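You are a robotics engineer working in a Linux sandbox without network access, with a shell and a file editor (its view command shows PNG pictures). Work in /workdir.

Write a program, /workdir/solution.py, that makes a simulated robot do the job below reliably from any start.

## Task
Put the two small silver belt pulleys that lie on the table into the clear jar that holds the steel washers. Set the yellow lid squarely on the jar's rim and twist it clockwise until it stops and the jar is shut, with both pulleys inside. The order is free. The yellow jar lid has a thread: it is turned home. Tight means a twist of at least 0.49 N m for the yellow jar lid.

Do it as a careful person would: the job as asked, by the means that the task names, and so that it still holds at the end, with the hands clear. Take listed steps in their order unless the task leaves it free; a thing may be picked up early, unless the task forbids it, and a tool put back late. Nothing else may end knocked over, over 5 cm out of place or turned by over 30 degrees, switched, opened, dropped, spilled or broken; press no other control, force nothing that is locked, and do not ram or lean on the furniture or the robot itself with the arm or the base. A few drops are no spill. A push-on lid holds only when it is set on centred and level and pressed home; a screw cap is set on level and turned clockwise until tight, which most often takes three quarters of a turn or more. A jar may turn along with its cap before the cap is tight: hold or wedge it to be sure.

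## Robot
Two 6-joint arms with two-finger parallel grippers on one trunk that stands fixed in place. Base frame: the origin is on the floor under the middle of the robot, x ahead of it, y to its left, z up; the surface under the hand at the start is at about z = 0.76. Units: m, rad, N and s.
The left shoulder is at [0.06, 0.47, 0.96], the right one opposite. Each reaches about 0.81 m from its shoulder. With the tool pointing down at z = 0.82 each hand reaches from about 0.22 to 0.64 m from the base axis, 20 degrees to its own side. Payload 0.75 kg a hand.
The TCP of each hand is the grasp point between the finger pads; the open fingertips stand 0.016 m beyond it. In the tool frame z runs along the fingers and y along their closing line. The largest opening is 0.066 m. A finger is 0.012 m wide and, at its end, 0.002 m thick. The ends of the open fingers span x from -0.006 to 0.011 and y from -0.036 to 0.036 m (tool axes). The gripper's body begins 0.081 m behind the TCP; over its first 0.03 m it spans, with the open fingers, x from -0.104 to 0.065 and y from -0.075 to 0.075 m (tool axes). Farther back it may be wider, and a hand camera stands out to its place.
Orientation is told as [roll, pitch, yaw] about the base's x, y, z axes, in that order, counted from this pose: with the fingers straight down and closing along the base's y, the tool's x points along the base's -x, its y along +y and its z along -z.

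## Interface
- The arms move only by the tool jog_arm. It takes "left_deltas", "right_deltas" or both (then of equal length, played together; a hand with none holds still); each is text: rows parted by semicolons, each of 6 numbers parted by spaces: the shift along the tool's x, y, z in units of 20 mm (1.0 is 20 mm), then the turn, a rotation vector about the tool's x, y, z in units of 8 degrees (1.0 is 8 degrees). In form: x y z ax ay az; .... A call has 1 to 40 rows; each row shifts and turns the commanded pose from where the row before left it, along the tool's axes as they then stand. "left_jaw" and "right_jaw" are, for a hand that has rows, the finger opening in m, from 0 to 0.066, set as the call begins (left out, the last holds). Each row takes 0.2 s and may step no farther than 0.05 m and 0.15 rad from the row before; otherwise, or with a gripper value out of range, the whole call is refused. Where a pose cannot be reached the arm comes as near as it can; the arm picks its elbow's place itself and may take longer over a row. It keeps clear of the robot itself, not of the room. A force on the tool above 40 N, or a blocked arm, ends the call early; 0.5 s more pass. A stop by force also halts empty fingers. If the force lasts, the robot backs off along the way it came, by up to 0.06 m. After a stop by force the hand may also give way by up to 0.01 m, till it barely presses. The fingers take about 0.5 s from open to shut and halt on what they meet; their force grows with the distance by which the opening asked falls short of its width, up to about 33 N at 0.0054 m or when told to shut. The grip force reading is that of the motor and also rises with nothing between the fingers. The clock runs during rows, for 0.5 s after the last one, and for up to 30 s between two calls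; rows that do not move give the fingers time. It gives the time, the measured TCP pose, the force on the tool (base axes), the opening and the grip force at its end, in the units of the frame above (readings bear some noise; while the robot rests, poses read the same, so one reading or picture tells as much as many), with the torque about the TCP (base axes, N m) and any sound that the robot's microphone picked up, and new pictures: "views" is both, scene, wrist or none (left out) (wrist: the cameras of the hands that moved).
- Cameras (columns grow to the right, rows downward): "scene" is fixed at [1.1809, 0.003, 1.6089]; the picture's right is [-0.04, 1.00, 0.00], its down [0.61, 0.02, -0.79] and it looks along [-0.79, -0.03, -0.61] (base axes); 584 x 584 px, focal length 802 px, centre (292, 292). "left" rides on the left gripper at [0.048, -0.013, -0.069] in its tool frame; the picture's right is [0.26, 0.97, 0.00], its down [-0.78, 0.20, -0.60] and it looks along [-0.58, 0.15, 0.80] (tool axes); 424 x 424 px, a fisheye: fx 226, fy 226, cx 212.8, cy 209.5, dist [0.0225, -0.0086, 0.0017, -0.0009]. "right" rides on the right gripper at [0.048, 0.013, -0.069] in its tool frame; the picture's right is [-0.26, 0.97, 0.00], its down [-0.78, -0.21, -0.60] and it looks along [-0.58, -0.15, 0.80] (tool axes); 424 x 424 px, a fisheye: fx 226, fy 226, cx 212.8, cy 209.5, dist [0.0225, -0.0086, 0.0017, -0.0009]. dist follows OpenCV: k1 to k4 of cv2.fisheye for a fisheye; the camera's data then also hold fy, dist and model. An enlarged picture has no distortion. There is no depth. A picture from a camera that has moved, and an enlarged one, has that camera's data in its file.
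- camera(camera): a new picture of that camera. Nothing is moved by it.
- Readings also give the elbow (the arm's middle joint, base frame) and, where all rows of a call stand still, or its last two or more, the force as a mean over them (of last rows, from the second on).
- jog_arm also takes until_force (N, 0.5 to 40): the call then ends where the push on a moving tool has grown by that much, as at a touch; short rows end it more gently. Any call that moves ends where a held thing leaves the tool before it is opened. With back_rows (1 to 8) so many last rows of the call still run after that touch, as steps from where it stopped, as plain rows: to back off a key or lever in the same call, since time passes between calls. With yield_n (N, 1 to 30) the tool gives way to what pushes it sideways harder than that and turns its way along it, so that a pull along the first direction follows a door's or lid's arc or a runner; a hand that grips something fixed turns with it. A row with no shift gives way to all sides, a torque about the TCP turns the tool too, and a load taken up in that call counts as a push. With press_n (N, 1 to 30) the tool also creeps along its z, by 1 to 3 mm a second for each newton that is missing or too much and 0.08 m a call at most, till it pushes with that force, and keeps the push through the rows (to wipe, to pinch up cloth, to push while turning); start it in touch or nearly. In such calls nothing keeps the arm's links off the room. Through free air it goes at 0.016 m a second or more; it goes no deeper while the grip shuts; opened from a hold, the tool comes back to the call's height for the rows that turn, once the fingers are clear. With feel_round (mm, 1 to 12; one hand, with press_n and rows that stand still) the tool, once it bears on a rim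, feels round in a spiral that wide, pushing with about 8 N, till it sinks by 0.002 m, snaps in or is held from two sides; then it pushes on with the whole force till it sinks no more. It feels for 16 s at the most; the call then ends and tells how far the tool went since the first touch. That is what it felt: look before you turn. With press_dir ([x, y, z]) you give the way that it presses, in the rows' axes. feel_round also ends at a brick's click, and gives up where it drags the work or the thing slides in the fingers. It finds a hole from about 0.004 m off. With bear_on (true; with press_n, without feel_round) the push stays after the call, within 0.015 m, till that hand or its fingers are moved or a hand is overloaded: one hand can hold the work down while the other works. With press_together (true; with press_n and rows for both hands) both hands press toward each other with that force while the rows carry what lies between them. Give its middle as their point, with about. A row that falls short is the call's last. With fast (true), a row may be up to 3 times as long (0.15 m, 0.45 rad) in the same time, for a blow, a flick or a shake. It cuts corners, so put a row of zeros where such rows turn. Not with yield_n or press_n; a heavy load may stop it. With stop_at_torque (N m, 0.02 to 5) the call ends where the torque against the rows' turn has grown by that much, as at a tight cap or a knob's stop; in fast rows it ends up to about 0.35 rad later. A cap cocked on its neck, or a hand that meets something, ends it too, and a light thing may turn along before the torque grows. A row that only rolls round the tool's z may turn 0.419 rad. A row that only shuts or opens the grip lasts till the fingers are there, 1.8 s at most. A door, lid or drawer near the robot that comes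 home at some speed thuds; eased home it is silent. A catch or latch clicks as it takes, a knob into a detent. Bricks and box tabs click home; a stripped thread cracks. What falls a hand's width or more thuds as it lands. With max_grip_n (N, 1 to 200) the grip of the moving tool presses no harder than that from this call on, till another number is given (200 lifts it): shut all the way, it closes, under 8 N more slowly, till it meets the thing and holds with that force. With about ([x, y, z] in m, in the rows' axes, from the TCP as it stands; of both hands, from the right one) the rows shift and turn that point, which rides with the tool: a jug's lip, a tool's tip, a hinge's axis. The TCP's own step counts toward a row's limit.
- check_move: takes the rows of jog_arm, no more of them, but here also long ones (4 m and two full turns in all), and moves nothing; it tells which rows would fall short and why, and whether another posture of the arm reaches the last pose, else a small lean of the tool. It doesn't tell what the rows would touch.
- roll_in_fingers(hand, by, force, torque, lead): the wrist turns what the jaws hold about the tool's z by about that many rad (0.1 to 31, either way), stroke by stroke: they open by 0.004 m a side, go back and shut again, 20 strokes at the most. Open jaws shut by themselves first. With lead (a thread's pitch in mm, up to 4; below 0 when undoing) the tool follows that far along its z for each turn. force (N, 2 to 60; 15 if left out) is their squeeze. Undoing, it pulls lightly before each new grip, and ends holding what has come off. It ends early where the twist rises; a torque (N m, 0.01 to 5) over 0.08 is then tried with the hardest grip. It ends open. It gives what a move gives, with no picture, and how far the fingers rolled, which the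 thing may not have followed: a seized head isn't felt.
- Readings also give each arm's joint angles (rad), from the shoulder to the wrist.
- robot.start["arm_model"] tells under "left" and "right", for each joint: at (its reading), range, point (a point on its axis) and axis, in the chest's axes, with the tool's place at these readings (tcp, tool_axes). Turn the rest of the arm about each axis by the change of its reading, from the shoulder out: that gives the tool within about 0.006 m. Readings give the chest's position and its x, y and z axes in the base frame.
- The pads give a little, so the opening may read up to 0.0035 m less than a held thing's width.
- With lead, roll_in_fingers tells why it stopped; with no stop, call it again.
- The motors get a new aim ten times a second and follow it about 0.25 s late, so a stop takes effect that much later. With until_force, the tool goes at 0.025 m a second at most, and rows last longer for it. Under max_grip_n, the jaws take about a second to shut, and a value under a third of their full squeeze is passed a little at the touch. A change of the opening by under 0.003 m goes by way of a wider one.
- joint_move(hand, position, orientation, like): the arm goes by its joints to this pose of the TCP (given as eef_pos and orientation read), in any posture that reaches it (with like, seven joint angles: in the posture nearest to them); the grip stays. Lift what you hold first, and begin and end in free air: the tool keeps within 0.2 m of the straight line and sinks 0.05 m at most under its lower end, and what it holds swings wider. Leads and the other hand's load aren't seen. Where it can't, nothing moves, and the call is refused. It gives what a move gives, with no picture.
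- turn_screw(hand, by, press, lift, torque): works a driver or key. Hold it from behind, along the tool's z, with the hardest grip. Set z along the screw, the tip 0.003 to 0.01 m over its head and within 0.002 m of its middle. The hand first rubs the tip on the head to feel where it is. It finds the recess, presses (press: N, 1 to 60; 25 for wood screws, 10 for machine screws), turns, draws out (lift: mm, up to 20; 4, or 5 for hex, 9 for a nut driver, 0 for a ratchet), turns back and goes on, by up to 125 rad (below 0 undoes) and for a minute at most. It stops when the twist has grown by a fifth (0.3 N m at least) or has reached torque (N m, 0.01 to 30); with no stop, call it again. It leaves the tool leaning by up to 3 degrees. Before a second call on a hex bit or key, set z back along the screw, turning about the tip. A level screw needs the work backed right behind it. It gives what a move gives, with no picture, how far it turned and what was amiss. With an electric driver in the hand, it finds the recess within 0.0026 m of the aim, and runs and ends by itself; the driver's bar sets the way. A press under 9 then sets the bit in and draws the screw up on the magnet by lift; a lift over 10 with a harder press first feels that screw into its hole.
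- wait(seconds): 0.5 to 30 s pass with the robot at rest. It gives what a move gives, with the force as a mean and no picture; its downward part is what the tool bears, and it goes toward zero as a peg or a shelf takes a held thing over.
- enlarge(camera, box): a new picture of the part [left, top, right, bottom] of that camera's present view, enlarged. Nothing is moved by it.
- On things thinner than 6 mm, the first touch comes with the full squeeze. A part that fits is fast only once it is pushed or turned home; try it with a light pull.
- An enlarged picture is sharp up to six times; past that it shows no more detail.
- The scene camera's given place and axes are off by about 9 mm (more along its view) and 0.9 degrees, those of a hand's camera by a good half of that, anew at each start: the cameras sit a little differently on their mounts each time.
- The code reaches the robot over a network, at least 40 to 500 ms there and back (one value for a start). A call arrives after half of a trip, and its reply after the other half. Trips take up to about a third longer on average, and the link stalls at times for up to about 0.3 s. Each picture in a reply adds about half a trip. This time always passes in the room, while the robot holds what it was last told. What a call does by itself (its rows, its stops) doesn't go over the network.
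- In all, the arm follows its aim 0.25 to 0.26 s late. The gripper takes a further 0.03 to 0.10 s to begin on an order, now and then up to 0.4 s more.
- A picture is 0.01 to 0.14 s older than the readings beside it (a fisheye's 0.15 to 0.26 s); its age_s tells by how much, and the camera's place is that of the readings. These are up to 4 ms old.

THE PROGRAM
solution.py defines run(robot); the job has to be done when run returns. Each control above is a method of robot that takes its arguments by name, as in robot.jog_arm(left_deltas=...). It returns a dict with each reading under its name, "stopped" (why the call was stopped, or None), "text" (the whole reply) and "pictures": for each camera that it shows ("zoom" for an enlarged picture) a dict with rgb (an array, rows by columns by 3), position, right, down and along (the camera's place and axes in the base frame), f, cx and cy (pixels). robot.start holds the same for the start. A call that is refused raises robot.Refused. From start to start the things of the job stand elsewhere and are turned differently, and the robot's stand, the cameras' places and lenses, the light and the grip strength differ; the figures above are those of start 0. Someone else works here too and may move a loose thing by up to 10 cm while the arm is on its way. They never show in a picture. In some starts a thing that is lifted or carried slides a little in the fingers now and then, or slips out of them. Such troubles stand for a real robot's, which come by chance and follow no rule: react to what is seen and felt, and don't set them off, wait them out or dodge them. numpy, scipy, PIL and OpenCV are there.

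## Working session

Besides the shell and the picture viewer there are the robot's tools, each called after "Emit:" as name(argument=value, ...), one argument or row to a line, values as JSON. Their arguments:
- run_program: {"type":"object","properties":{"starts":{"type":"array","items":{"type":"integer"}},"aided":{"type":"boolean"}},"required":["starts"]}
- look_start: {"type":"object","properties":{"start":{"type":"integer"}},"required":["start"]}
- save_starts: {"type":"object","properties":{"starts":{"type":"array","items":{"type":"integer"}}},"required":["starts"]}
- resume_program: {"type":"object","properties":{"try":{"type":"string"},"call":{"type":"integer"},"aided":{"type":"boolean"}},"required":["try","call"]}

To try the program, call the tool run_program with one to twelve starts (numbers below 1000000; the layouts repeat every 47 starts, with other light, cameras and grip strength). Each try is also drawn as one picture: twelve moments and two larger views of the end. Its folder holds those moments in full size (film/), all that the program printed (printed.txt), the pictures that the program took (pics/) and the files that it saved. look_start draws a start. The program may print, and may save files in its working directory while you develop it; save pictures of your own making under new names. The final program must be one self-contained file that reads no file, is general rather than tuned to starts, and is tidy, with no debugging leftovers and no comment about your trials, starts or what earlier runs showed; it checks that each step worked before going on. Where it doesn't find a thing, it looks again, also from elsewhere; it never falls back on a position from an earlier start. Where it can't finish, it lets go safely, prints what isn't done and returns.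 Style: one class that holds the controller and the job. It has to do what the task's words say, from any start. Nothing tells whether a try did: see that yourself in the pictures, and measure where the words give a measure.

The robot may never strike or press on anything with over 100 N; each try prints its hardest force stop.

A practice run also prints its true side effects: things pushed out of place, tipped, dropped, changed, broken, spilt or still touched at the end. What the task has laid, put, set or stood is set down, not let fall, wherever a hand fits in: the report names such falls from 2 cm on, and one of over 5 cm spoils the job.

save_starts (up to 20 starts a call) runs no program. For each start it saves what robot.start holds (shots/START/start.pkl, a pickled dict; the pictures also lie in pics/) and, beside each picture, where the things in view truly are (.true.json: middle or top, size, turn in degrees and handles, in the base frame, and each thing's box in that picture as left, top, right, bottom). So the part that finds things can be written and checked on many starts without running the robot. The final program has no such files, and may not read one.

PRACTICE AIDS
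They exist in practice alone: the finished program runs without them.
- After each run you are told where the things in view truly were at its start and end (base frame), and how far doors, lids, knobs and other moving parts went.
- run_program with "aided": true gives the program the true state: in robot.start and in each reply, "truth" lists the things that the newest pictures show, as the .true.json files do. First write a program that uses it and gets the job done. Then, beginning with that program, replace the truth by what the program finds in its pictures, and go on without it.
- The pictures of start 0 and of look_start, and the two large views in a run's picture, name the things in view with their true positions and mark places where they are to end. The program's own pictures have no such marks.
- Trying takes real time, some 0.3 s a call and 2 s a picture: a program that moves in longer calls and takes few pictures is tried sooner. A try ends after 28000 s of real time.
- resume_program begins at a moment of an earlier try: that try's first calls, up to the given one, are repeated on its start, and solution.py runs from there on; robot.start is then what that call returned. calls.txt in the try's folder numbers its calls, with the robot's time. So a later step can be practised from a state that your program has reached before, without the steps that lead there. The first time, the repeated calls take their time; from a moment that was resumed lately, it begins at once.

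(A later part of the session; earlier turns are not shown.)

```bash
cd /workdir/dev && cat job.py
```

```text
"""Puts two belt pulleys into the jar of washers and screws its yellow lid tight."""
import itertools
import warnings

import cv2
import numpy as np
from scipy.ndimage import gaussian_filter1d
from scipy.optimize import least_squares
from scipy.spatial.transform import Rotation

HANDS = ("left", "right")
PULLEYS = ("first pulley", "second pulley")
UP = np.array([0.0, 0.0, 1.0])
FINGERS_DOWN = np.diag([-1.0, 1.0, -1.0])
TABLE = 0.76
CRUISE = TABLE + 0.145       # TCP height at which a hand and its load clear the jar
DECK = (0.2, 0.84)           # front and top of the robot's own deck
OPEN = 0.066
JOINTS = [0, 1, 3, 4, 5, 6]  # the joints of the arm model that move
WRIST_TO_TCP = 0.2
WRIST_REACH = 0.568          # farther out the elbow is so straight that friction trips the force stop
SLANT_REACH = 0.68           # level distance from the shoulder with the fingers leaning outward
PLUMB_REACH = 0.54           # ... with the fingers straight down
LEVEL_REACH = 0.74           # ... with the fingers level

# Radius and height of each kind of thing.
SIZE = {"pulley": (0.009, 0.016), "lid": (0.027, 0.030),
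        "jar": (0.029, 0.096), "capped jar": (0.029, 0.102)}
# What the cameras measure of it (top disc, whole lid, yellow neck ring, ring and lid):
# radius, and lowest and highest level above the thing's foot.
OUTLINE = {"pulley": (0.00907, 0.016, 0.016), "lid": (0.0266, 0.0002, 0.0296),
           "jar": (0.0251, 0.0657, 0.0657), "capped jar": (0.0266, 0.0643, 0.1015)}
# How far below its top a thing is held, and at which z of the tool.
HOLD = {"pulley": (0.007, 0.011), "lid": (0.011, 0.006),
        "jar": (0.011, 0.006), "capped jar": (0.012, 0.005)}
# Straight edges of a shut finger as its hand's camera sees them: both ends (tool frame), samples.
FINGER_EDGES = [((0.00887, 0.00278, 0.01405), (0.01500, 0.01625, -0.01640), 14),
                ((0.00655, -0.00002, 0.01585), (0.00072, -0.00009, 0.01570), 5),
                ((-0.00233, 0.00020, 0.01260), (-0.02609, 0.00690, -0.05307), 16)]
# Expected size of an arm's errors: joint zeros, base shift, shift and turn of the camera mount.
ARM_DOUBT = [0.013, 0.007, 0.008, 0.04, 0.035, 0.06] + [0.006] * 3 + [0.0045, 0.003, 0.006] + [0.006] * 3


def turn(vector):
    return cv2.Rodrigues(np.asarray(vector, float))[0]


def turn_vector(matrix):
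    return Rotation.from_matrix(matrix).as_rotvec()


def attitude(heading, lean):
    """Tool axes with a level closing line and the fingers leaning from the plumb toward heading."""
    return turn(UP * heading) @ turn([0, -lean, 0]) @ FINGERS_DOWN


def apart(a, b):
    return np.linalg.norm((np.asarray(a) - b)[..., :2], axis=-1)


def unit(vectors):
    return vectors / (np.linalg.norm(vectors, axis=-1, keepdims=True) + 1e-12)


def lens_gain(picture, angle):
    return 1 + sum(k * angle ** (2 * i + 2) for i, k in enumerate(picture["dist"]))


def project(picture, camera, points):
    """Pixels at which a camera (place, axes) sees the points."""
    local = (points - camera[0]) @ camera[1]
    if picture.get("model") == "fisheye":
        aside = np.hypot(local[..., 0], local[..., 1]) + 1e-12
        angle = np.arctan2(aside, local[..., 2]).clip(0, 1.6)
        scale = angle * lens_gain(picture, angle) / aside
    else:
        scale = 1 / np.maximum(local[..., 2], 1e-3)
    focal = [picture["f"], picture.get("fy", picture["f"])]
    return local[..., :2] * scale[..., None] * focal + [picture["cx"] - 0.5, picture["cy"] - 0.5]


def sight_line(picture, camera, pixel):
    focal = [picture["f"], picture.get("fy", picture["f"])]
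    flat = (pixel + 0.5 - [picture["cx"], picture["cy"]]) / focal
    if picture.get("model") == "fisheye":
        angle = np.linalg.norm(flat)
        flat = unit(flat) * np.tan(angle / lens_gain(picture, angle))
    return camera[1] @ unit(np.r_[flat, 1])


def given_camera(picture):
    axes = np.array([picture["right"], picture["down"], picture["along"]], float).T
    return np.array(picture["position"], float), Rotation.from_matrix(axes).as_matrix()


def sample(image, pixels):
    return cv2.remap(image.astype(np.float32), pixels.astype(np.float32), None, cv2.INTER_LINEAR)


def disc(radius, hole=-1):
    size = int(radius)
    distance = np.hypot(*np.mgrid[-size:size + 1, -size:size + 1])
    return ((distance <= radius) & (distance > hole)).astype(np.uint8)


def mean_over(image, shape):
    return cv2.filter2D(image.astype(np.float32), -1, shape / np.float32(shape.sum()))


def yellowness(image):
    red, green, blue = np.moveaxis(image.astype(np.float32), -1, 0)
    return (green - blue - 0.7 * np.abs(red - green)) / (green + blue + 30)


class JarJob:
    """Controller and job. One Kalman filter holds the errors of both arms and the places of the
    things; each look through a hand's camera refines it. A step that fails raises RuntimeError."""

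    def __init__(self, robot):
        self.robot = robot
        self.reading = robot.start
        self.kind = {"jar": "jar", "lid": "lid", PULLEYS[0]: "pulley", PULLEYS[1]: "pulley"}
        self.part = {hand: np.arange(15) + 15 * i for i, hand in enumerate(HANDS)}
        self.part.update({name: np.arange(3) + 30 + 3 * i for i, name in enumerate(self.kind)})
        self.state = np.zeros(42)
        self.cov = np.diag(np.r_[ARM_DOUBT, ARM_DOUBT, np.ones(12)] ** 2)
        self.standing = []   # things whose place on the table is known
        self.surveyed = set()
        self.arm, self.shoulder, self.mount, self.joints, self.command = {}, {}, {}, {}, {}
        self.side = {hand: np.zeros(6, int) for hand in HANDS}
        self.trim = {hand: np.zeros((2, 6)) for hand in HANDS}
        self.held = dict.fromkeys(HANDS)
        for hand in HANDS:
            model, chest = robot.start["arm_model"][hand], np.array(robot.start["chest position"])
            arm = {key: np.array(model[key], float)[JOINTS] for key in ("at", "range", "point", "axis")}
            arm.update(point=arm["point"] + chest, axis=unit(arm["axis"]), tcp=model["tcp"] + chest,
                       axes=Rotation.from_matrix(np.transpose(model["tool_axes"])).as_matrix())
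            self.arm[hand], self.shoulder[hand] = arm, arm["point"][1]
            pos, rot = self.command[hand] = self.read_pose(hand)
            place, axes = given_camera(robot.start["pictures"][hand])
            self.mount[hand] = rot.T @ (place - pos), rot.T @ axes
        self.take_in(robot.start)

    # ---- kinematics ----

    def forward(self, hand, joints):
        """Place, axes and Jacobian of the tool."""
        arm, rot, shift, axes, points = self.arm[hand], np.eye(3), np.zeros(3), [], []
        for axis, point, angle in zip(arm["axis"], arm["point"], joints - arm["at"]):
            axes.append(rot @ axis)
            points.append(rot @ point + shift)
            rot = rot @ turn(axis * angle)
            shift = points[-1] - rot @ point
        pos = rot @ arm["tcp"] + shift
        return pos, rot @ arm["axes"], np.hstack([np.cross(axes, pos - points), axes]).T

    def inverse(self, hand, pos, rot, joints):
        for _ in range(40):
            at, axes, jacobian = self.forward(hand, joints)
            miss = np.r_[pos - at, turn_vector(rot @ axes.T)]
            if np.abs(miss).max() < 1e-6:
                break
            step = np.linalg.solve(jacobian.T @ jacobian + 1e-6 * np.eye(6), jacobian.T @ miss)
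            joints = joints + step / max(1, np.abs(step).max() / 0.4)
        return joints

    def read_pose(self, hand):
        rot = Rotation.from_euler("xyz", self.reading[hand + "_orientation"]).as_matrix()
        return np.array(self.reading[hand + "_eef_pos"], float), rot @ FINGERS_DOWN

    def tool(self, hand, errors=None):
        """Where the tool truly is."""
        errors = self.value(hand) if errors is None else errors
        pos, rot, _ = self.forward(hand, self.joints[hand] + errors[:6])
        return pos + errors[6:9], rot

    def lens(self, hand, slip):
        """The hand's camera in the tool frame."""
        return self.mount[hand][0] + slip[:3], turn(slip[3:]) @ self.mount[hand][1]

    def camera(self, hand, errors=None):
        errors = self.value(hand) if errors is None else errors
        (pos, rot), (place, axes) = self.tool(hand, errors), self.lens(hand, errors[9:])
        return pos + rot @ place, rot @ axes

    def joints_for(self, hand, pos, rot, near):
        """The joint readings at which the tool truly has this pose."""
        errors = self.value(hand)
        return self.inverse(hand, pos - errors[6:9], rot, near + errors[:6]) - errors[:6]

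    def bearing(self, hand, pos):
        away = pos - self.shoulder[hand]
        return np.arctan2(away[1], away[0])

    def posture(self, hand, pos, rot, pitch=1.3):
        """Joint readings for a pose, elbow up, or None if it is out of easy reach."""
        arm = self.arm[hand]
        if np.linalg.norm(pos - WRIST_TO_TCP * rot[:, 2] - self.shoulder[hand]) > WRIST_REACH:
            return None
        near = np.array([self.bearing(hand, pos) * arm["axis"][0, 2], 0.6, 1.1, 0, pitch, 0])
        joints = self.joints_for(hand, pos, rot, near)
        joints[5] = (joints[5] + np.pi) % (2 * np.pi) - np.pi
        room = np.minimum(joints - arm["range"][:, 0], arm["range"][:, 1] - joints).min()
        return joints if room > 0.06 and abs(joints[3]) < 1.2 and joints[4] / pitch > 0.2 else None

    # ---- motion ----

    def take_in(self, reply):
        self.reading = reply
        for hand in HANDS:
            near = np.array(reply[hand + "_joint angles"], float)[JOINTS]
            self.joints[hand] = self.inverse(hand, *self.read_pose(hand), near)

    def jog(self, hand, poses=(), rest=0, jaw=None, **options):
        """Leads the commanded pose through the poses and then rests for some rows."""
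        rows, (pos, rot) = [], self.command[hand]
        for next_pos, next_rot in poses:
            shift, swing = next_pos - pos, turn_vector(rot.T @ next_rot)
            count = int(max(np.linalg.norm(shift) / 0.049, np.linalg.norm(swing) / 0.149)) + 1
            for i in range(count):
                axes = rot @ turn(swing * i / count)
                rows.append(np.r_[axes.T @ shift / 0.02, np.degrees(swing) / 8] / count)
            pos, rot = next_pos, next_rot
        rows += [np.zeros(6)] * rest
        self.command[hand] = pos, rot
        if jaw is not None:
            options[hand + "_jaw"] = jaw
        for batch in np.array_split(rows, (len(rows) + 39) // 40):
            options[hand + "_deltas"] = "; ".join(" ".join("%.5f" % v for v in row) for row in batch)
            self.take_in(self.robot.jog_arm(**options))
            if self.reading["stopped"]:
                self.command[hand] = self.read_pose(hand)
                raise RuntimeError(self.reading["stopped"])

    def lead(self, hand, pos):
        """How far each joint's command must lead to overcome friction, on its present side."""
        lift = 0.006 + 0.072 * apart(pos, self.shoulder[hand])
        leads = np.array([[-0.003, -lift, -0.015, -0.003, -0.004, -0.003],
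                          [0.003, -0.002, 0.002, 0.003, 0.004, 0.003]]) + self.trim[hand]
        return leads[self.side[hand], np.arange(6)]

    def move(self, hand, pos, rot=None, step=0.025, roll=0.0, free=True, **options):
        """Goes straight to a true pose; roll is the part of the turn that the last joint makes.
        What is left of a move through free air corrects the friction leads."""
        start, axes = self.tool(hand)
        rot = axes @ turn(UP * roll) if rot is None else rot
        swing = turn_vector(axes.T @ rot @ turn(-UP * roll))
        count = int(max(np.linalg.norm(pos - start) / step, (np.linalg.norm(swing) + abs(roll)) / 0.12)) + 1
        joints = latest = first = self.joints[hand]
        poses = []
        for share in np.arange(1, count + 1) / count:
            at = start + (pos - start) * share
            joints = self.joints_for(hand, at, axes @ turn(swing * share) @ turn(UP * roll * share), joints)
            going = np.abs(joints - latest) > 0.0007
            self.side[hand] = np.where(going, joints > latest, self.side[hand])
            latest = np.where(going, joints, latest)
            poses.append(self.forward(hand, joints + self.lead(hand, at))[:2])
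        self.jog(hand, poses, rest=2, **options)
        if free:
            left = np.where(latest != first, joints - self.joints[hand], 0)
            self.trim[hand][self.side[hand], np.arange(6)] += 0.7 * left.clip(-0.01, 0.01)
            self.trim[hand] = self.trim[hand].clip(-0.02, 0.02)

    def settle(self, hand, pos, rot, tolerance, **options):
        for _ in range(4):
            self.move(hand, pos, rot, step=0.012, **options)
            if np.linalg.norm((self.tool(hand)[0] - pos) * [1, 1, 0.4]) < tolerance:
                break

    def rise(self, hand, height=CRUISE):
        pos = self.tool(hand)[0]
        if pos[2] < height - 0.006:
            self.move(hand, np.r_[pos[:2], height], step=0.015)

    def travel(self, hand, pos, rot, **options):
        """Goes over everything on the table to a pose at cruising height or above."""
        goal = self.posture(hand, pos, rot)
        if goal is None:
            raise RuntimeError("the %s hand can't reach far enough" % hand)
        self.rise(hand)
        self.move(hand, pos, rot, step=0.03, roll=self.roll_to(hand, goal[5]), **options)

    def roll_to(self, hand, angle):
        """The turn about the tool's z that brings the last joint to this reading."""
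        arm = self.arm[hand]
        return (angle - self.joints[hand][5]) * np.sign(arm["axis"][5] @ arm["axes"][:, 2])

    def swing_to(self, hand, joints):
        """Changes the posture in free air, which also tells the commanded pose anew."""
        pos, rot, _ = self.forward(hand, joints)
        with warnings.catch_warnings():
            warnings.simplefilter("ignore")
            angles = Rotation.from_matrix(rot @ FINGERS_DOWN).as_euler("xyz")
        self.take_in(self.robot.joint_move(hand=hand, position=pos.tolist(), orientation=angles.tolist(),
                                           like=np.insert(joints, 2, 0).tolist()))
        self.command[hand] = self.read_pose(hand) if self.reading["stopped"] else (pos, rot)
        if self.reading["stopped"]:
            raise RuntimeError(self.reading["stopped"])

    def park(self, hand):
        pos = self.shoulder[hand] + [0.25, 0, 0.1]
        if np.linalg.norm(self.tool(hand)[0] - pos) > 0.04:
            self.rise(hand, CRUISE + 0.04)
            self.swing_to(hand, self.posture(hand, pos, attitude(0, 0.3)))

    # ---- the filter ----

    def value(self, name):
        return self.state[self.part[name]]

    def assume(self, name, foot, doubt=(0.03, 0.03, 0.0003)):
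        """Forgets where a thing was and takes it to be about here."""
        index = self.part[name]
        self.state[index] = foot
        self.cov[index], self.cov[:, index] = 0, 0
< truncated lines 317-439 >
...   size = np.linalg.norm(spokes, axis=1).mean()
        normal = unit(np.roll(expected, -1, 0) - np.roll(expected, 1, 0))[:, ::-1] * [1, -1]
        normal *= np.sign((normal * spokes).sum())
        terms = np.c_[np.ones(len(points)), spokes]
        basis = (terms[:, :, None] * normal[:, None]).reshape(-1, 6)
        stiffness = np.diag(np.array([size, size, 0.02, 0.02, 0.02, 0.02]) ** -2.0)
        noise, warp = np.hypot(0.5, 0.008 * size), np.zeros(6)
        for width in (0.35 * size + 2, 0.12 * size + 2, 0.06 * size + 2):
            offsets = np.arange(-width - 0.15 * size, width + 0.15 * size, 0.2)
            lines = (expected + terms @ warp.reshape(3, 2))[:, None] + offsets[:, None] * normal[:, None]
            colours = sample(picture["rgb"], lines)
            level = colours.min(2) if kind == "pulley" else colours[..., 1] - colours[..., 2]
            order, blur = (2, max(0.22 * size, 4)) if kind == "jar" else (1, 5)
            response = -2 * blur ** order * gaussian_filter1d(level, blur, order=order, mode="nearest")
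            if kind in ("lid", "capped jar"):
                inside, outside = (np.roll(yellowness(colours), steps, 1) for steps in (18, -18))
                response *= (3 - 4 * outside / np.maximum(inside, 0.05)).clip(0, 1)
            lines, response = lines[:, np.abs(offsets) < width], response[:, np.abs(offsets) < width]
            best, strength = response.argmax(1), response.max(1)
            found = lines[np.arange(len(best)), best]
            good = (best > 0) & (best < response.shape[1] - 1) & (strength > max(5, np.median(strength) / 5))
            good &= ((found > 4) & (found < np.array(picture["rgb"].shape[1::-1]) - 5)).all(1)
            miss = ((found - expected) * normal).sum(1)
            for slack in np.geomspace(width, noise, 8):
                weight = good / (1 + ((miss - basis @ warp) / slack) ** 2) ** 2 / noise ** 2
                warp = np.linalg.solve(basis.T * weight @ basis + stiffness, basis.T * weight @ miss)
        good &= np.abs(miss - basis @ warp) < 2 * noise
        if good.mean() < 0.55 or np.abs(warp[2:]).max() > 0.2 or size < 6:
            return None
        return points[good], found[good], normal[good]

    def measure(self, hand, name, picture, foot, moved=False):
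        """Refines the filter by a thing's outline in a hand's picture; moved lets it be anywhere."""
        traced = self.trace(self.kind[name], picture, self.camera(hand), foot)
        if traced is None:
            return False
        points, found, normal = traced
        spokes, ones = found - found.mean(0), np.ones(len(found))
        size = np.linalg.norm(spokes, axis=1).mean()
        shared = np.c_[0.4 * ones, normal * np.hypot(0.3, 0.00025 * size / OUTLINE[self.kind[name]][0])]
        noise = np.diag(ones * (0.6 ** 2 + (0.012 * size) ** 2)) + shared @ shared.T
        whiten = np.linalg.inv(np.linalg.cholesky(noise))
        basis = np.c_[ones, normal, normal * spokes, normal * spokes[:, ::-1]]
        whiten = np.linalg.qr(whiten @ basis)[0].T @ whiten

        def misfit(guess):
            pixels = project(picture, self.camera(hand, guess[:15]), guess[15:] + points)
            return whiten @ ((pixels - found) * normal).sum(1)

        before = self.state.copy(), self.cov.copy()
        if moved:
            self.assume(name, foot)
        if self.absorb(np.r_[self.part[hand], self.part[name]], misfit):
            return True
        self.state, self.cov = before
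        return False

    def enlarge(self, source, kind, picture, camera, foot):
        rim = project(picture, camera, foot + self.silhouette(kind, picture, camera, foot))
        full = picture["rgb"].shape[0]
        half = int(np.clip(0.8 * np.ptp(rim, axis=0).max(), full / 12, full / 4))
        left, top = (int(v) - half for v in rim.mean(0).clip(half, full - half))
        box = [left, top, left + 2 * half, top + 2 * half]
        return self.robot.enlarge(camera=source, box=box)["pictures"]["zoom"]

    def candidates(self, name, picture, camera, centre, reach):
        """Places for a thing, leaving out the other pulley and whatever shines inside the jar."""
        places = self.search(self.kind[name], picture, camera, centre, reach)
        if name in PULLEYS:
            for other in set(PULLEYS) & set(self.standing) - {name}:
                gap = min(0.03, apart(self.value(other), self.value(name)) / 2) if name in self.standing else 0.015
                places = [foot for foot in places if apart(foot, self.value(other)) > gap]
            if "jar" in self.standing:
                places = [foot for foot in places
                          if apart(foot + np.outer([0, 0.02], unit(camera[0] - foot)), self.value("jar")).min() > 0.028]
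        return places

    def overview(self, names):
        """Looks for things through the scene camera; tells which it didn't find."""
        picture = self.robot.camera(camera="scene")["pictures"]["scene"]
        camera = given_camera(picture)
        line = camera[1][:, 2]
        centre = camera[0] + line * (TABLE - camera[0][2]) / line[2]
        for name in names:
            known = [self.value(other) for other in self.standing]
            centre, reach = (np.mean(known, 0), 0.55) if known else (centre, 0.9)
            for foot in self.candidates(name, picture, camera, centre, reach):
                if foot[0] > DECK[0] and min(apart(foot, self.shoulder[hand]) for hand in HANDS) < 0.8:
                    close_up = self.enlarge("scene", self.kind[name], picture, camera, foot)
                    if self.trace(self.kind[name], close_up, camera, foot) is not None:
                        self.assume(name, foot)
                        self.standing.append(name)
                        break
        return [name for name in names if name not in self.standing]

    def look(self, hand, target=None):
        """Measures all things that a hand's camera shows, the target closely; tells which it saw."""
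        picture = self.robot.camera(camera=hand)["pictures"][hand]
        index = self.part[hand][:9]
        self.cov[index, index] += np.square([0.0002] * 3 + [0.001] * 3 + [0.0002] * 3)
        seen = set()
        for name in sorted(self.standing, key=lambda other: (other in PULLEYS, other != target)):
            camera, last = self.camera(hand), self.value(name)
            if name != target and apart(last, camera[0]) > 1.3 * (camera[0][2] - TABLE):
                continue
            places = self.candidates(name, picture, camera, last, 0.14)
            for foot in sorted(places, key=lambda place: apart(place, last))[:3]:
                view = self.enlarge(hand, self.kind[name], picture, camera, foot) if name == target else picture
                elsewhere = name == target or apart(foot, last) > 0.015
                if self.measure(hand, name, view, foot) or elsewhere and self.measure(hand, name, view, foot, True):
                    seen.add(name)
                    break
        return seen

    # ---- handling ----

    def clearance(self, pos, rot, opening, ignore):
        """The gap that the hand leaves to the things and to the deck, coming down to this pose."""
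        share = np.linspace(0, 1, 9)[:, None]
        points = [(1 - share) * [-0.004 + 0.015 * u, side * (opening / 2 + 0.003 * v), 0.016]
                  + share * [-0.036 + 0.06 * u, side * (opening / 2 + 0.042 * v), -0.081]
                  for u, v, side in itertools.product((0, 0.5, 1), (0, 1), (-1, 1))]
        points.append(np.mgrid[-0.104:0.065:8j, -0.075:0.075:7j, -0.11:-0.081:2j].reshape(3, -1).T)
        points.append(np.mgrid[0.03:0.07:3j, -0.033:0.033:4j, -0.07:-0.055:2j].reshape(3, -1).T)
        points = pos + np.vstack(points) @ rot.T
        gaps = [np.maximum(points[:, 0] - DECK[0], points[:, 2] - DECK[1]).min()]
        for name in set(self.standing) - set(ignore):
            radius, height = SIZE[self.kind[name]]
            gaps.append(np.maximum(apart(points, self.value(name)) - radius, points[:, 2] - TABLE - height).min())
        return min(gaps)

    def grip_place(self, name, foot, rot):
        """Where the TCP is when it holds a thing that stands at foot."""
        below, depth = HOLD[self.kind[name]]
        height = SIZE[self.kind[name]][1] - below + 0.005 * np.linalg.norm(rot[:2, 2])
        return foot + UP * height - depth * rot[:, 2]

    def plan_grip(self, hand, name, opening, goal=None):
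        """Tool axes with which a thing can be taken without touching others, and put at goal."""
        feet = [self.value(name)] + ([] if goal is None else [goal])
        bearing = self.bearing(hand, max(feet, key=lambda foot: apart(foot, self.shoulder[hand])))
        options = []
        for spin, lean in itertools.product(np.radians(range(-120, 121, 15)), np.radians(range(-20, 56, 5))):
            rot = attitude(bearing + spin, lean)
            places = [self.grip_place(name, foot, rot) for foot in feet]
            gap = min(self.clearance(pos, rot, opening, ignore) for pos, ignore in zip(places, ([name], [name, "jar"])))
            options.append((abs(lean) + 0.15 * abs(spin) + 60 * max(0, 0.014 - gap), rot, places))
        for _, rot, places in sorted(options, key=lambda option: option[0]):
            places += [np.r_[pos[:2], CRUISE + 0.02] for pos in places]
            if all(self.posture(hand, pos, rot) is not None for pos in places[::-1]):
                return rot
        raise RuntimeError("the %s is out of the %s hand's reach" % (name, hand))

    def look_from_above(self, hand, place, target=None, height=CRUISE, aside=0.0, spin=0.0):
        """Looks at a place on the table from the most upright pose in reach."""
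        bearing = self.bearing(hand, place)
        for lean in np.radians(range(0, 61, 5)):
            rot = attitude(bearing, lean)
            pos = place - rot[:, 2] * (height - TABLE - 0.04) + rot[:, 1] * aside
            pos, rot = np.r_[pos[:2], height], rot @ turn(UP * spin)
            if self.posture(hand, pos, rot) is not None:
                self.travel(hand, pos, rot)
                return self.look(hand, target)
        return set()

    def engage(self, hand, name):
        """Clears the way for a hand; at its first use, learns its errors from several views."""
        self.park(self.other(hand))
        if hand not in self.surveyed:
            for height, aside, spin in ((0.09, 0, 0), (0.03, 0.04, 0.9), (0.01, -0.04, -0.9)):
                self.look_from_above(hand, self.value(name), name, CRUISE + height, aside, spin)
            self.surveyed.add(hand)

    @staticmethod
    def other(hand):
        return HANDS[hand == HANDS[0]]

    def nearest_hand(self, *places):
        return min(HANDS, key=lambda hand: apart(places, self.shoulder[hand]).max())

    def require_sight(self, hand, name, shift):
        """Looks at a thing closely; it must be there, within shift of where it was."""
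        last = self.value(name)
        if name not in self.look(hand, name):
            self.standing.remove(name)
            raise RuntimeError("lost sight of the " + name)
        if apart(self.value(name), last) > shift:
            raise RuntimeError("the %s has moved" % name)

    def require_grip(self, hand, width):
        if not width - 0.008 < self.reading[hand + "_opening"] < width + 0.004:
            raise RuntimeError("the %s hand has no proper grip" % hand)

    def take(self, hand, name, rot, opening):
        """Comes down on a thing, looking twice on the way, and grips it."""
        self.travel(hand, np.r_[self.grip_place(name, self.value(name), rot)[:2], CRUISE], rot, jaw=opening)
        self.move(hand, self.grip_place(name, self.value(name), rot) + 0.036 * UP, rot, step=0.02)
        self.require_sight(hand, name, 0.01)
        pos = self.grip_place(name, self.value(name), rot)
        self.settle(hand, pos + 0.026 * UP, rot, 0.0015)
        self.settle(hand, pos, rot, 0.0008)
        self.jog(hand, rest=5, jaw=0.0)
        pos, rot = self.tool(hand)
        self.held[hand] = name, rot.T @ (self.value(name) - pos), rot
        self.standing.remove(name)

    def fetch(self, hand, name, goal=None):
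        opening = 0.04 if name in PULLEYS else OPEN
        self.engage(hand, name)
        if name not in self.look_from_above(hand, self.value(name), name):
            self.standing.remove(name)
            raise RuntimeError("lost sight of the " + name)
        self.take(hand, name, self.plan_grip(hand, name, opening, goal), opening)
        self.require_grip(hand, 2 * OUTLINE[self.kind[name]][0])

    def let_go(self, hand, opening):
        self.jog(hand, rest=5, jaw=opening)
        self.held[hand] = None

    # ---- the job ----

    def stow(self, name):
        hand = self.nearest_hand(self.value(name), self.value("jar"))
        self.fetch(hand, name)
        if "jar" not in self.look_from_above(hand, self.value("jar"), "jar"):
            raise RuntimeError("lost sight of the jar")
        middle = self.held[hand][1] + self.held[hand][2].T @ UP * 0.008
        for lean in np.radians(range(0, 61, 5)):
            rot = attitude(self.bearing(hand, self.value("jar")), lean)
            offset = UP * (0.093 + 0.008 * np.sin(lean)) + 0.005 * rot[:, 2] * [1, 1, 0] - rot @ middle
            if self.posture(hand, np.r_[(self.value("jar") + offset)[:2], CRUISE + 0.02], rot) is not None:
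                break
        self.travel(hand, np.r_[(self.value("jar") + offset)[:2], CRUISE], rot)
        self.require_sight(hand, "jar", 0.01)
        self.settle(hand, self.value("jar") + offset + 0.02 * UP, rot, 0.0015)
        self.move(hand, self.value("jar") + offset, rot, step=0.006, free=False)
        self.require_grip(hand, 0.018)
        self.let_go(hand, 0.022)
        self.rise(hand)

    def cap(self):
        hand = self.nearest_hand(self.value("lid"), self.value("jar"))
        self.fetch(hand, "lid", self.value("jar") + 0.072 * UP)
        _, foot, rot = self.held[hand]
        self.travel(hand, np.r_[(self.value("jar") - 0.04 * rot[:, 0])[:2], CRUISE], rot)
        self.require_sight(hand, "jar", 0.2)
        seat = self.value("jar") + 0.072 * UP - rot @ foot
        self.settle(hand, seat + 0.040 * UP, rot, 0.0015)
        self.settle(hand, seat + 0.029 * UP, rot, 0.0005)
        self.robot.camera(camera=hand)
        self.move(hand, seat + 0.016 * UP, rot, step=0.003, free=False)
        self.move(hand, seat - 0.002 * UP, rot, step=0.005, free=False)
        self.let_go(hand, OPEN)
        self.kind["jar"] = "capped jar"
        self.assume("jar", self.value("jar"), (0.005, 0.005, 0.001))
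        self.rise(hand)

    def run(self):
        for hand in HANDS:
            self.park(hand)
            self.fit_mount(hand, [self.robot.start["pictures"][hand], self.robot.camera(camera=hand)["pictures"][hand]])
        self.overview(["lid", "jar", *PULLEYS])
        for name in PULLEYS:
            self.stow(name)
        self.cap()


def run(robot):
    JarJob(robot).run()
```

```bash
cd /workdir/dev && cat wrap.py x1.py; ls; ls ../runs
```

```text
import pickle, traceback
np.set_printoptions(precision=4, suppress=True, linewidth=250)
LOGF = open('trace.txt', 'w')
def note(*a): print(*a, file=LOGF, flush=True)
class Proxy:
    def __init__(s, robot):
        s.r = robot; s.start = robot.start; s.Refused = robot.Refused; s.log = [('start', {}, s.strip(robot.start))]; s.truth = robot.start.get('truth')
    def strip(s, o):
        o = dict(o); o['pictures'] = {c: dict(p, rgb=cv2.imencode('.png', p['rgb'])[1]) for c, p in o.get('pictures', {}).items()}; return o
    def __getattr__(s, n):
        def f(**k):
            o = getattr(s.r, n)(**k); s.log.append((n, k, s.strip(o)))
            if o.get('truth'): s.truth = o['truth']
            t = [l for l in o['text'].split('\n') if not l.startswith(('time', 'left_', 'right_', 'chest')) and 'joints allow' not in l]
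            if t and n not in ('camera', 'enlarge'): note('   ##', len(s.log) - 1, t)
            return o
        return f
class Traced(JarJob):
    depth = 0
    def tag(s): return '%3d %5.1f' % (len(s.robot.log) - 1, s.reading['time'])
    def tr(s, names=('yellow jar lid', 'washer jar', 'belt pulley'), cam='scene'):
        if s.robot.start.get('truth'):
            o = s.robot.camera(camera=cam)
            note('      TRUTH', *['%s %s y%d t%d |' % (t['name'].split()[-1], t['centre'], t['yaw'], t['tilt']) for t in sorted(o['truth'], key=lambda t: t['name']) if t['name'] in names])
    def st(s, h):
        r = s.reading; p, R = s.tool(h)
        return '%s z%s F%s T%s o%.4f' % (p, np.round(np.degrees(R[:2, 2]), 1), r[h + '_wrist_force'], r[h + '_wrist_torque'], r[h + '_opening'])
    def move(s, hand, pos, rot=None, **k):
        try: return JarJob.move(s, hand, pos, rot, **k)
        finally: note(s.tag(), '   mv', hand[0], 'err', np.round((s.tool(hand)[0] - pos) * 1000, 1), s.st(hand))
    def measure(s, hand, name, picture, foot, moved=False):
        b = s.value(name) - s.tool(hand)[0]; ok = JarJob.measure(s, hand, name, picture, foot, moved)
        note(s.tag(), '   see', hand[0], name, 'fish' if 'model' in picture else 'zoom', 'MOVED' * moved, ok, s.value(name), 'rel', np.round((s.value(name) - s.tool(hand)[0] - b) * 1000, 1)); return ok
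def traced(n):
    def f(s, *a, **k):
        note(s.tag(), '>', n, *[x for x in a if isinstance(x, (str, float, list)) and len(str(x)) < 80 or isinstance(x, np.ndarray) and x.ndim == 1])
        try: r = getattr(JarJob, n)(s, *a, **k)
        except Exception as e: note(s.tag(), '!!', n, repr(e)); raise
        if n == 'plan_grip': note('      plan z', r[:, 2], 'x', r[:, 0])
        if n in ('overview', 'discover'): note('      missing', r, {x: s.value(x) for x in s.standing})
        if n == 'engage': note('      errors', np.round(s.value(a[0]) * 1000))
        if n in ('take', 'let_go'): note('      ', s.st(a[0]))
        if n in TRUTH_AFTER: s.tr()
        return r
    return f
TRUTH_AFTER = ('take', 'let_go', 'thread', 'hold_jar', 'tighten', 'shift', 'recover')
for n in 'stow cap fetch take let_go engage overview discover locate plan_grip park thread tighten hold_jar shift recover set_down screw'.split():
    if hasattr(JarJob, n): setattr(Traced, n, traced(n))
def run(robot):
    p = Proxy(robot); j = Traced(p)
    try:
        j.run(); extra(j)
    except Exception:
        note(traceback.format_exc()); print(traceback.format_exc()[-400:])
    finally: pickle.dump(p.log, open('log.pkl', 'wb'))
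def extra(j): pass
def extra(j):
    hand=j.nearest_hand(j.value('jar'))
    if apart(j.value('jar'),j.shoulder[hand])>0.55: return
    j.engage(hand,'jar'); j.look_from_above(hand,j.value('jar'),'jar',CRUISE+.01)
    rot=attitude(j.bearing(hand,j.value('jar')),0)@turn(-UP*2.85)
    j.take(hand,'jar',rot,OPEN); pos,rot=j.tool(hand)
    j.move(hand,pos-UP*0.010,rot,step=0.004,free=False); j.tr()
    for i in range(16):
        p,R=j.command[hand]; j.jog(hand,[(p,R@turn(UP*0.35))]); note(j.tag(),'turn',i*20+20,j.st(hand))
        if i%2: j.tr(('yellow jar lid','washer jar'))
    j.move(hand,j.tool(hand)[0]+UP*0.0005,free=False); j.let_go(hand,OPEN); j.rise(hand)
M.npy
a.txt
b.txt
ba.py
ba2.py
base.py
base2.py
base3.py
d13.pkl
fing.py
fm.py
fr.py
geo.py
job.py
kin.py
m.png
m1.png
m2.py
mont.py
mounts.pkl
t_start.py
tab.py
v.py
wrap.py
x1.py
z1.py
z2.py
004_start4
005_start0
006_start0
006_start48
007_start0
008_start0
009_start0
010_start0
011_start0
012_start3
012_start4
012_start7
013_start1
013_start14
013_start2
013_start22
013_start3
013_start5
013_start7
013_start8
014_start1
014_start22
014_start3
```

```bash
cd /workdir/dev && sed -n 305,445p job.py
```

```text
    # ---- the filter ----

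    def value(self, name):
        return self.state[self.part[name]]

    def assume(self, name, foot, doubt=(0.03, 0.03, 0.0003)):
        """Forgets where a thing was and takes it to be about here."""
        index = self.part[name]
        self.state[index] = foot
        self.cov[index], self.cov[:, index] = 0, 0
        self.cov[index, index] = np.square(doubt)

    def absorb(self, index, misfit):
        """Iterated Kalman update by a whitened misfit; refuses one that contradicts the state."""
        prior, cov = self.state[index], self.cov[np.ix_(index, index)]
        guess = prior
        for _ in range(3):
            miss = misfit(guess)
            slope = np.array([misfit(guess + nudge) - miss for nudge in 1e-5 * np.eye(len(index))]).T / 1e-5
            surprise = slope @ (guess - prior) - miss
            weight = np.linalg.inv(slope @ cov @ slope.T + np.eye(len(miss)))
            guess = prior + cov @ slope.T @ weight @ surprise
        if surprise @ weight @ surprise > 45:
            return False
        cross = self.cov[:, index] @ slope.T
        self.state = self.state + cross @ weight @ surprise
        self.cov = self.cov - cross @ weight @ cross.T
        self.cov = (self.cov + self.cov.T) / 2
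        return True

    # ---- vision ----

    def fit_mount(self, hand, pictures):
        """Finds how the camera sits on the hand from the edges of the open fingers."""
        edges = 0
        for picture in pictures:
            image = cv2.GaussianBlur(np.log(picture["rgb"].astype(np.float32) + 15), (0, 0), 1)
            down, right = np.gradient(image, axis=(0, 1))
            tensor = np.stack([right * right, 2 * right * down, down * down], -1).sum(2)
            strength = np.sqrt(tensor[..., 0] + tensor[..., 2]) + 0.03
            edges += tensor / (strength * cv2.dilate(strength, disc(2)) * len(pictures))[..., None]
        finger = np.vstack([np.linspace(*edge) for edge in FINGER_EDGES]) + [0, OPEN / 2, 0]
        along = np.vstack([[np.subtract(end, start)] * count for start, end, count in FINGER_EDGES])
        points, along = (np.vstack([half, half * [1, -1, 1]]) for half in (finger, along))
        lens = self.mount[hand]
        tangent = unit(project(pictures[0], lens, points + 0.01 * along) - project(pictures[0], lens, points))
        normal = tangent[:, ::-1] * [1, -1]
        across, lengthwise = (v[:, [0, 0, 1]] * v[:, [0, 1, 1]] for v in (normal, tangent))

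        def pixels(slip):
            return project(pictures[0], self.lens(hand, slip), points)

        shifts = np.mgrid[-15:16, -10:11, -20:21].reshape(3, -1).T * 0.001
        seen = sample(cv2.GaussianBlur(edges, (0, 0), 1.2), project(pictures[0], lens, points - shifts[:, None]))
        slip = np.r_[shifts[(seen * (across - lengthwise)).sum((1, 2)).argmax()], 0, 0, 0]
        for width in (4, 3, 2):
            lines = pixels(slip)[:, None] + np.linspace(-width, width, 81)[:, None] * normal[:, None]
            response = gaussian_filter1d((sample(edges, lines) * across[:, None]).sum(2), 20 / width)
            best = response.argmax(1)
            found = lines[np.arange(len(best)), best]
            good = (best > 0) & (best < 80) & (response.max(1) > 0.1)
            fit = least_squares(lambda s: np.r_[2 * ((pixels(s) - found) * normal).sum(1)[good], s / ARM_DOUBT[9:]],
                                slip, loss="cauchy", x_scale=0.001)
            slip = fit.x
        if (np.abs(fit.fun[:-6]) < 2).sum() > 0.7 * len(points):
            index = self.part[hand][9:]
            self.state[index] = slip
            self.cov[np.ix_(index, index)] = 2 * np.linalg.inv(fit.jac.T @ fit.jac + 1e4 * np.eye(6))

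    @staticmethod
    def silhouette(kind, picture, camera, foot):
        """Evenly spaced points round a thing's outline, relative to its foot."""
        radius, low, high = OUTLINE[kind]
        angle = np.linspace(0, 2 * np.pi, 120, endpoint=False)
        model = np.vstack([np.c_[radius * np.cos(angle), radius * np.sin(angle), np.full(120, level)]
                           for level in np.unique([low, high])])
        pixels = project(picture, camera, foot + model)
        hull = cv2.convexHull(pixels.astype(np.float32), returnPoints=False)[:, 0]
        hull = np.r_[hull, hull[0]]
        way = np.r_[0, np.cumsum(np.linalg.norm(np.diff(pixels[hull], axis=0), axis=1))]
        stops = np.linspace(0, way[-1], 60, endpoint=False)
        return np.stack([np.interp(stops, way, column) for column in model[hull].T], 1)

    def search(self, kind, picture, camera, centre, reach):
        """Rough places within reach of centre where a thing of this kind may stand, best first."""
        if kind in ("lid", "capped jar"):
            return self.search_lid(kind, picture, camera, centre, reach)
        steps = np.arange(-reach, reach, 0.001)
        feet = centre + np.stack(np.broadcast_arrays(steps[:, None], steps, 0), -1)
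        plan = sample(picture["rgb"], project(picture, camera, feet + UP * OUTLINE[kind][1]))
        if kind == "jar":
            yellow = yellowness(cv2.GaussianBlur(plan, (0, 0), 0.8))
            line = ((cv2.morphologyEx(yellow, cv2.MORPH_TOPHAT, disc(6)) - 0.03) / 0.1).clip(0, 1) * (yellow > 0.08)
            score = np.max([mean_over(line, disc(r + 1.5, r - 1.5)) for r in (23, 25, 27)], 0)
            score -= mean_over(line, disc(17))
        else:
            white = cv2.morphologyEx(np.log(plan.min(2) + 25), cv2.MORPH_TOPHAT, np.ones((31, 31)))
            white = ((white - 0.2) / 0.5).clip(0, 2)
            score = mean_over(white * (plan.min(2) > 0.72 * plan.max(2)), disc(8.5, 3))
            score -= 3 * mean_over(white, disc(26, 16))
        found = []
        while score.max() > 0.25 and len(found) < 12:
            found.append(feet[np.unravel_index(score.argmax(), score.shape)])
            score[apart(feet, found[-1]) < 0.02] = 0
        return found

    def search_lid(self, kind, picture, camera, centre, reach):
        middle = centre + UP * np.mean(OUTLINE[kind][1:])
        distance = np.linalg.norm(middle - camera[0])
        yellow = yellowness(cv2.GaussianBlur(picture["rgb"], (0, 0), 1))
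        yellow = cv2.morphologyEx(yellow, cv2.MORPH_OPEN, disc(picture["f"] * 0.005 / distance))
        found = []
        for level in (0.3, 0.2, 0.1):
            _, _, stats, middles = cv2.connectedComponentsWithStats((yellow > level).astype(np.uint8))
            for area, pixel in zip(stats[1:, cv2.CC_STAT_AREA], middles[1:]):
                line = sight_line(picture, camera, pixel)
                length = (middle - camera[0])[2] / line[2] if camera[0][2] > middle[2] + 0.04 else distance
                foot = centre + camera[0] + line * length - middle
                if length > 0 and np.linalg.norm(foot - centre) < reach:
                    rim = project(picture, camera, foot + self.silhouette(kind, picture, camera, foot))
                    filled = area / max(cv2.contourArea(rim.astype(np.float32)), 1)
                    if 0.4 < filled < 1.6:
                        found.append((abs(filled - 1), foot))
        found = [foot for _, foot in sorted(found, key=lambda entry: entry[0])]
        return [foot for i, foot in enumerate(found) if all(apart(foot, better) > 0.03 for better in found[:i])]

    def trace(self, kind, picture, camera, foot):
        """Finds a thing's outline near this place: model points, their pixels and outward normals.
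        None where the picture doesn't show that shape."""
        points = self.silhouette(kind, picture, camera, foot)
        expected = project(picture, camera, foot + points)
        spokes = expected - expected.mean(0)
        size = np.linalg.norm(spokes, axis=1).mean()
        normal = unit(np.roll(expected, -1, 0) - np.roll(expected, 1, 0))[:, ::-1] * [1, -1]
        normal *= np.sign((normal * spokes).sum())
        terms = np.c_[np.ones(len(points)), spokes]
        basis = (terms[:, :, None] * normal[:, None]).reshape(-1, 6)
        stiffness = np.diag(np.array([size, size, 0.02, 0.02, 0.02, 0.02]) ** -2.0)
        noise, warp = np.hypot(0.5, 0.008 * size), np.zeros(6)
        for width in (0.35 * size + 2, 0.12 * size + 2, 0.06 * size + 2):
```

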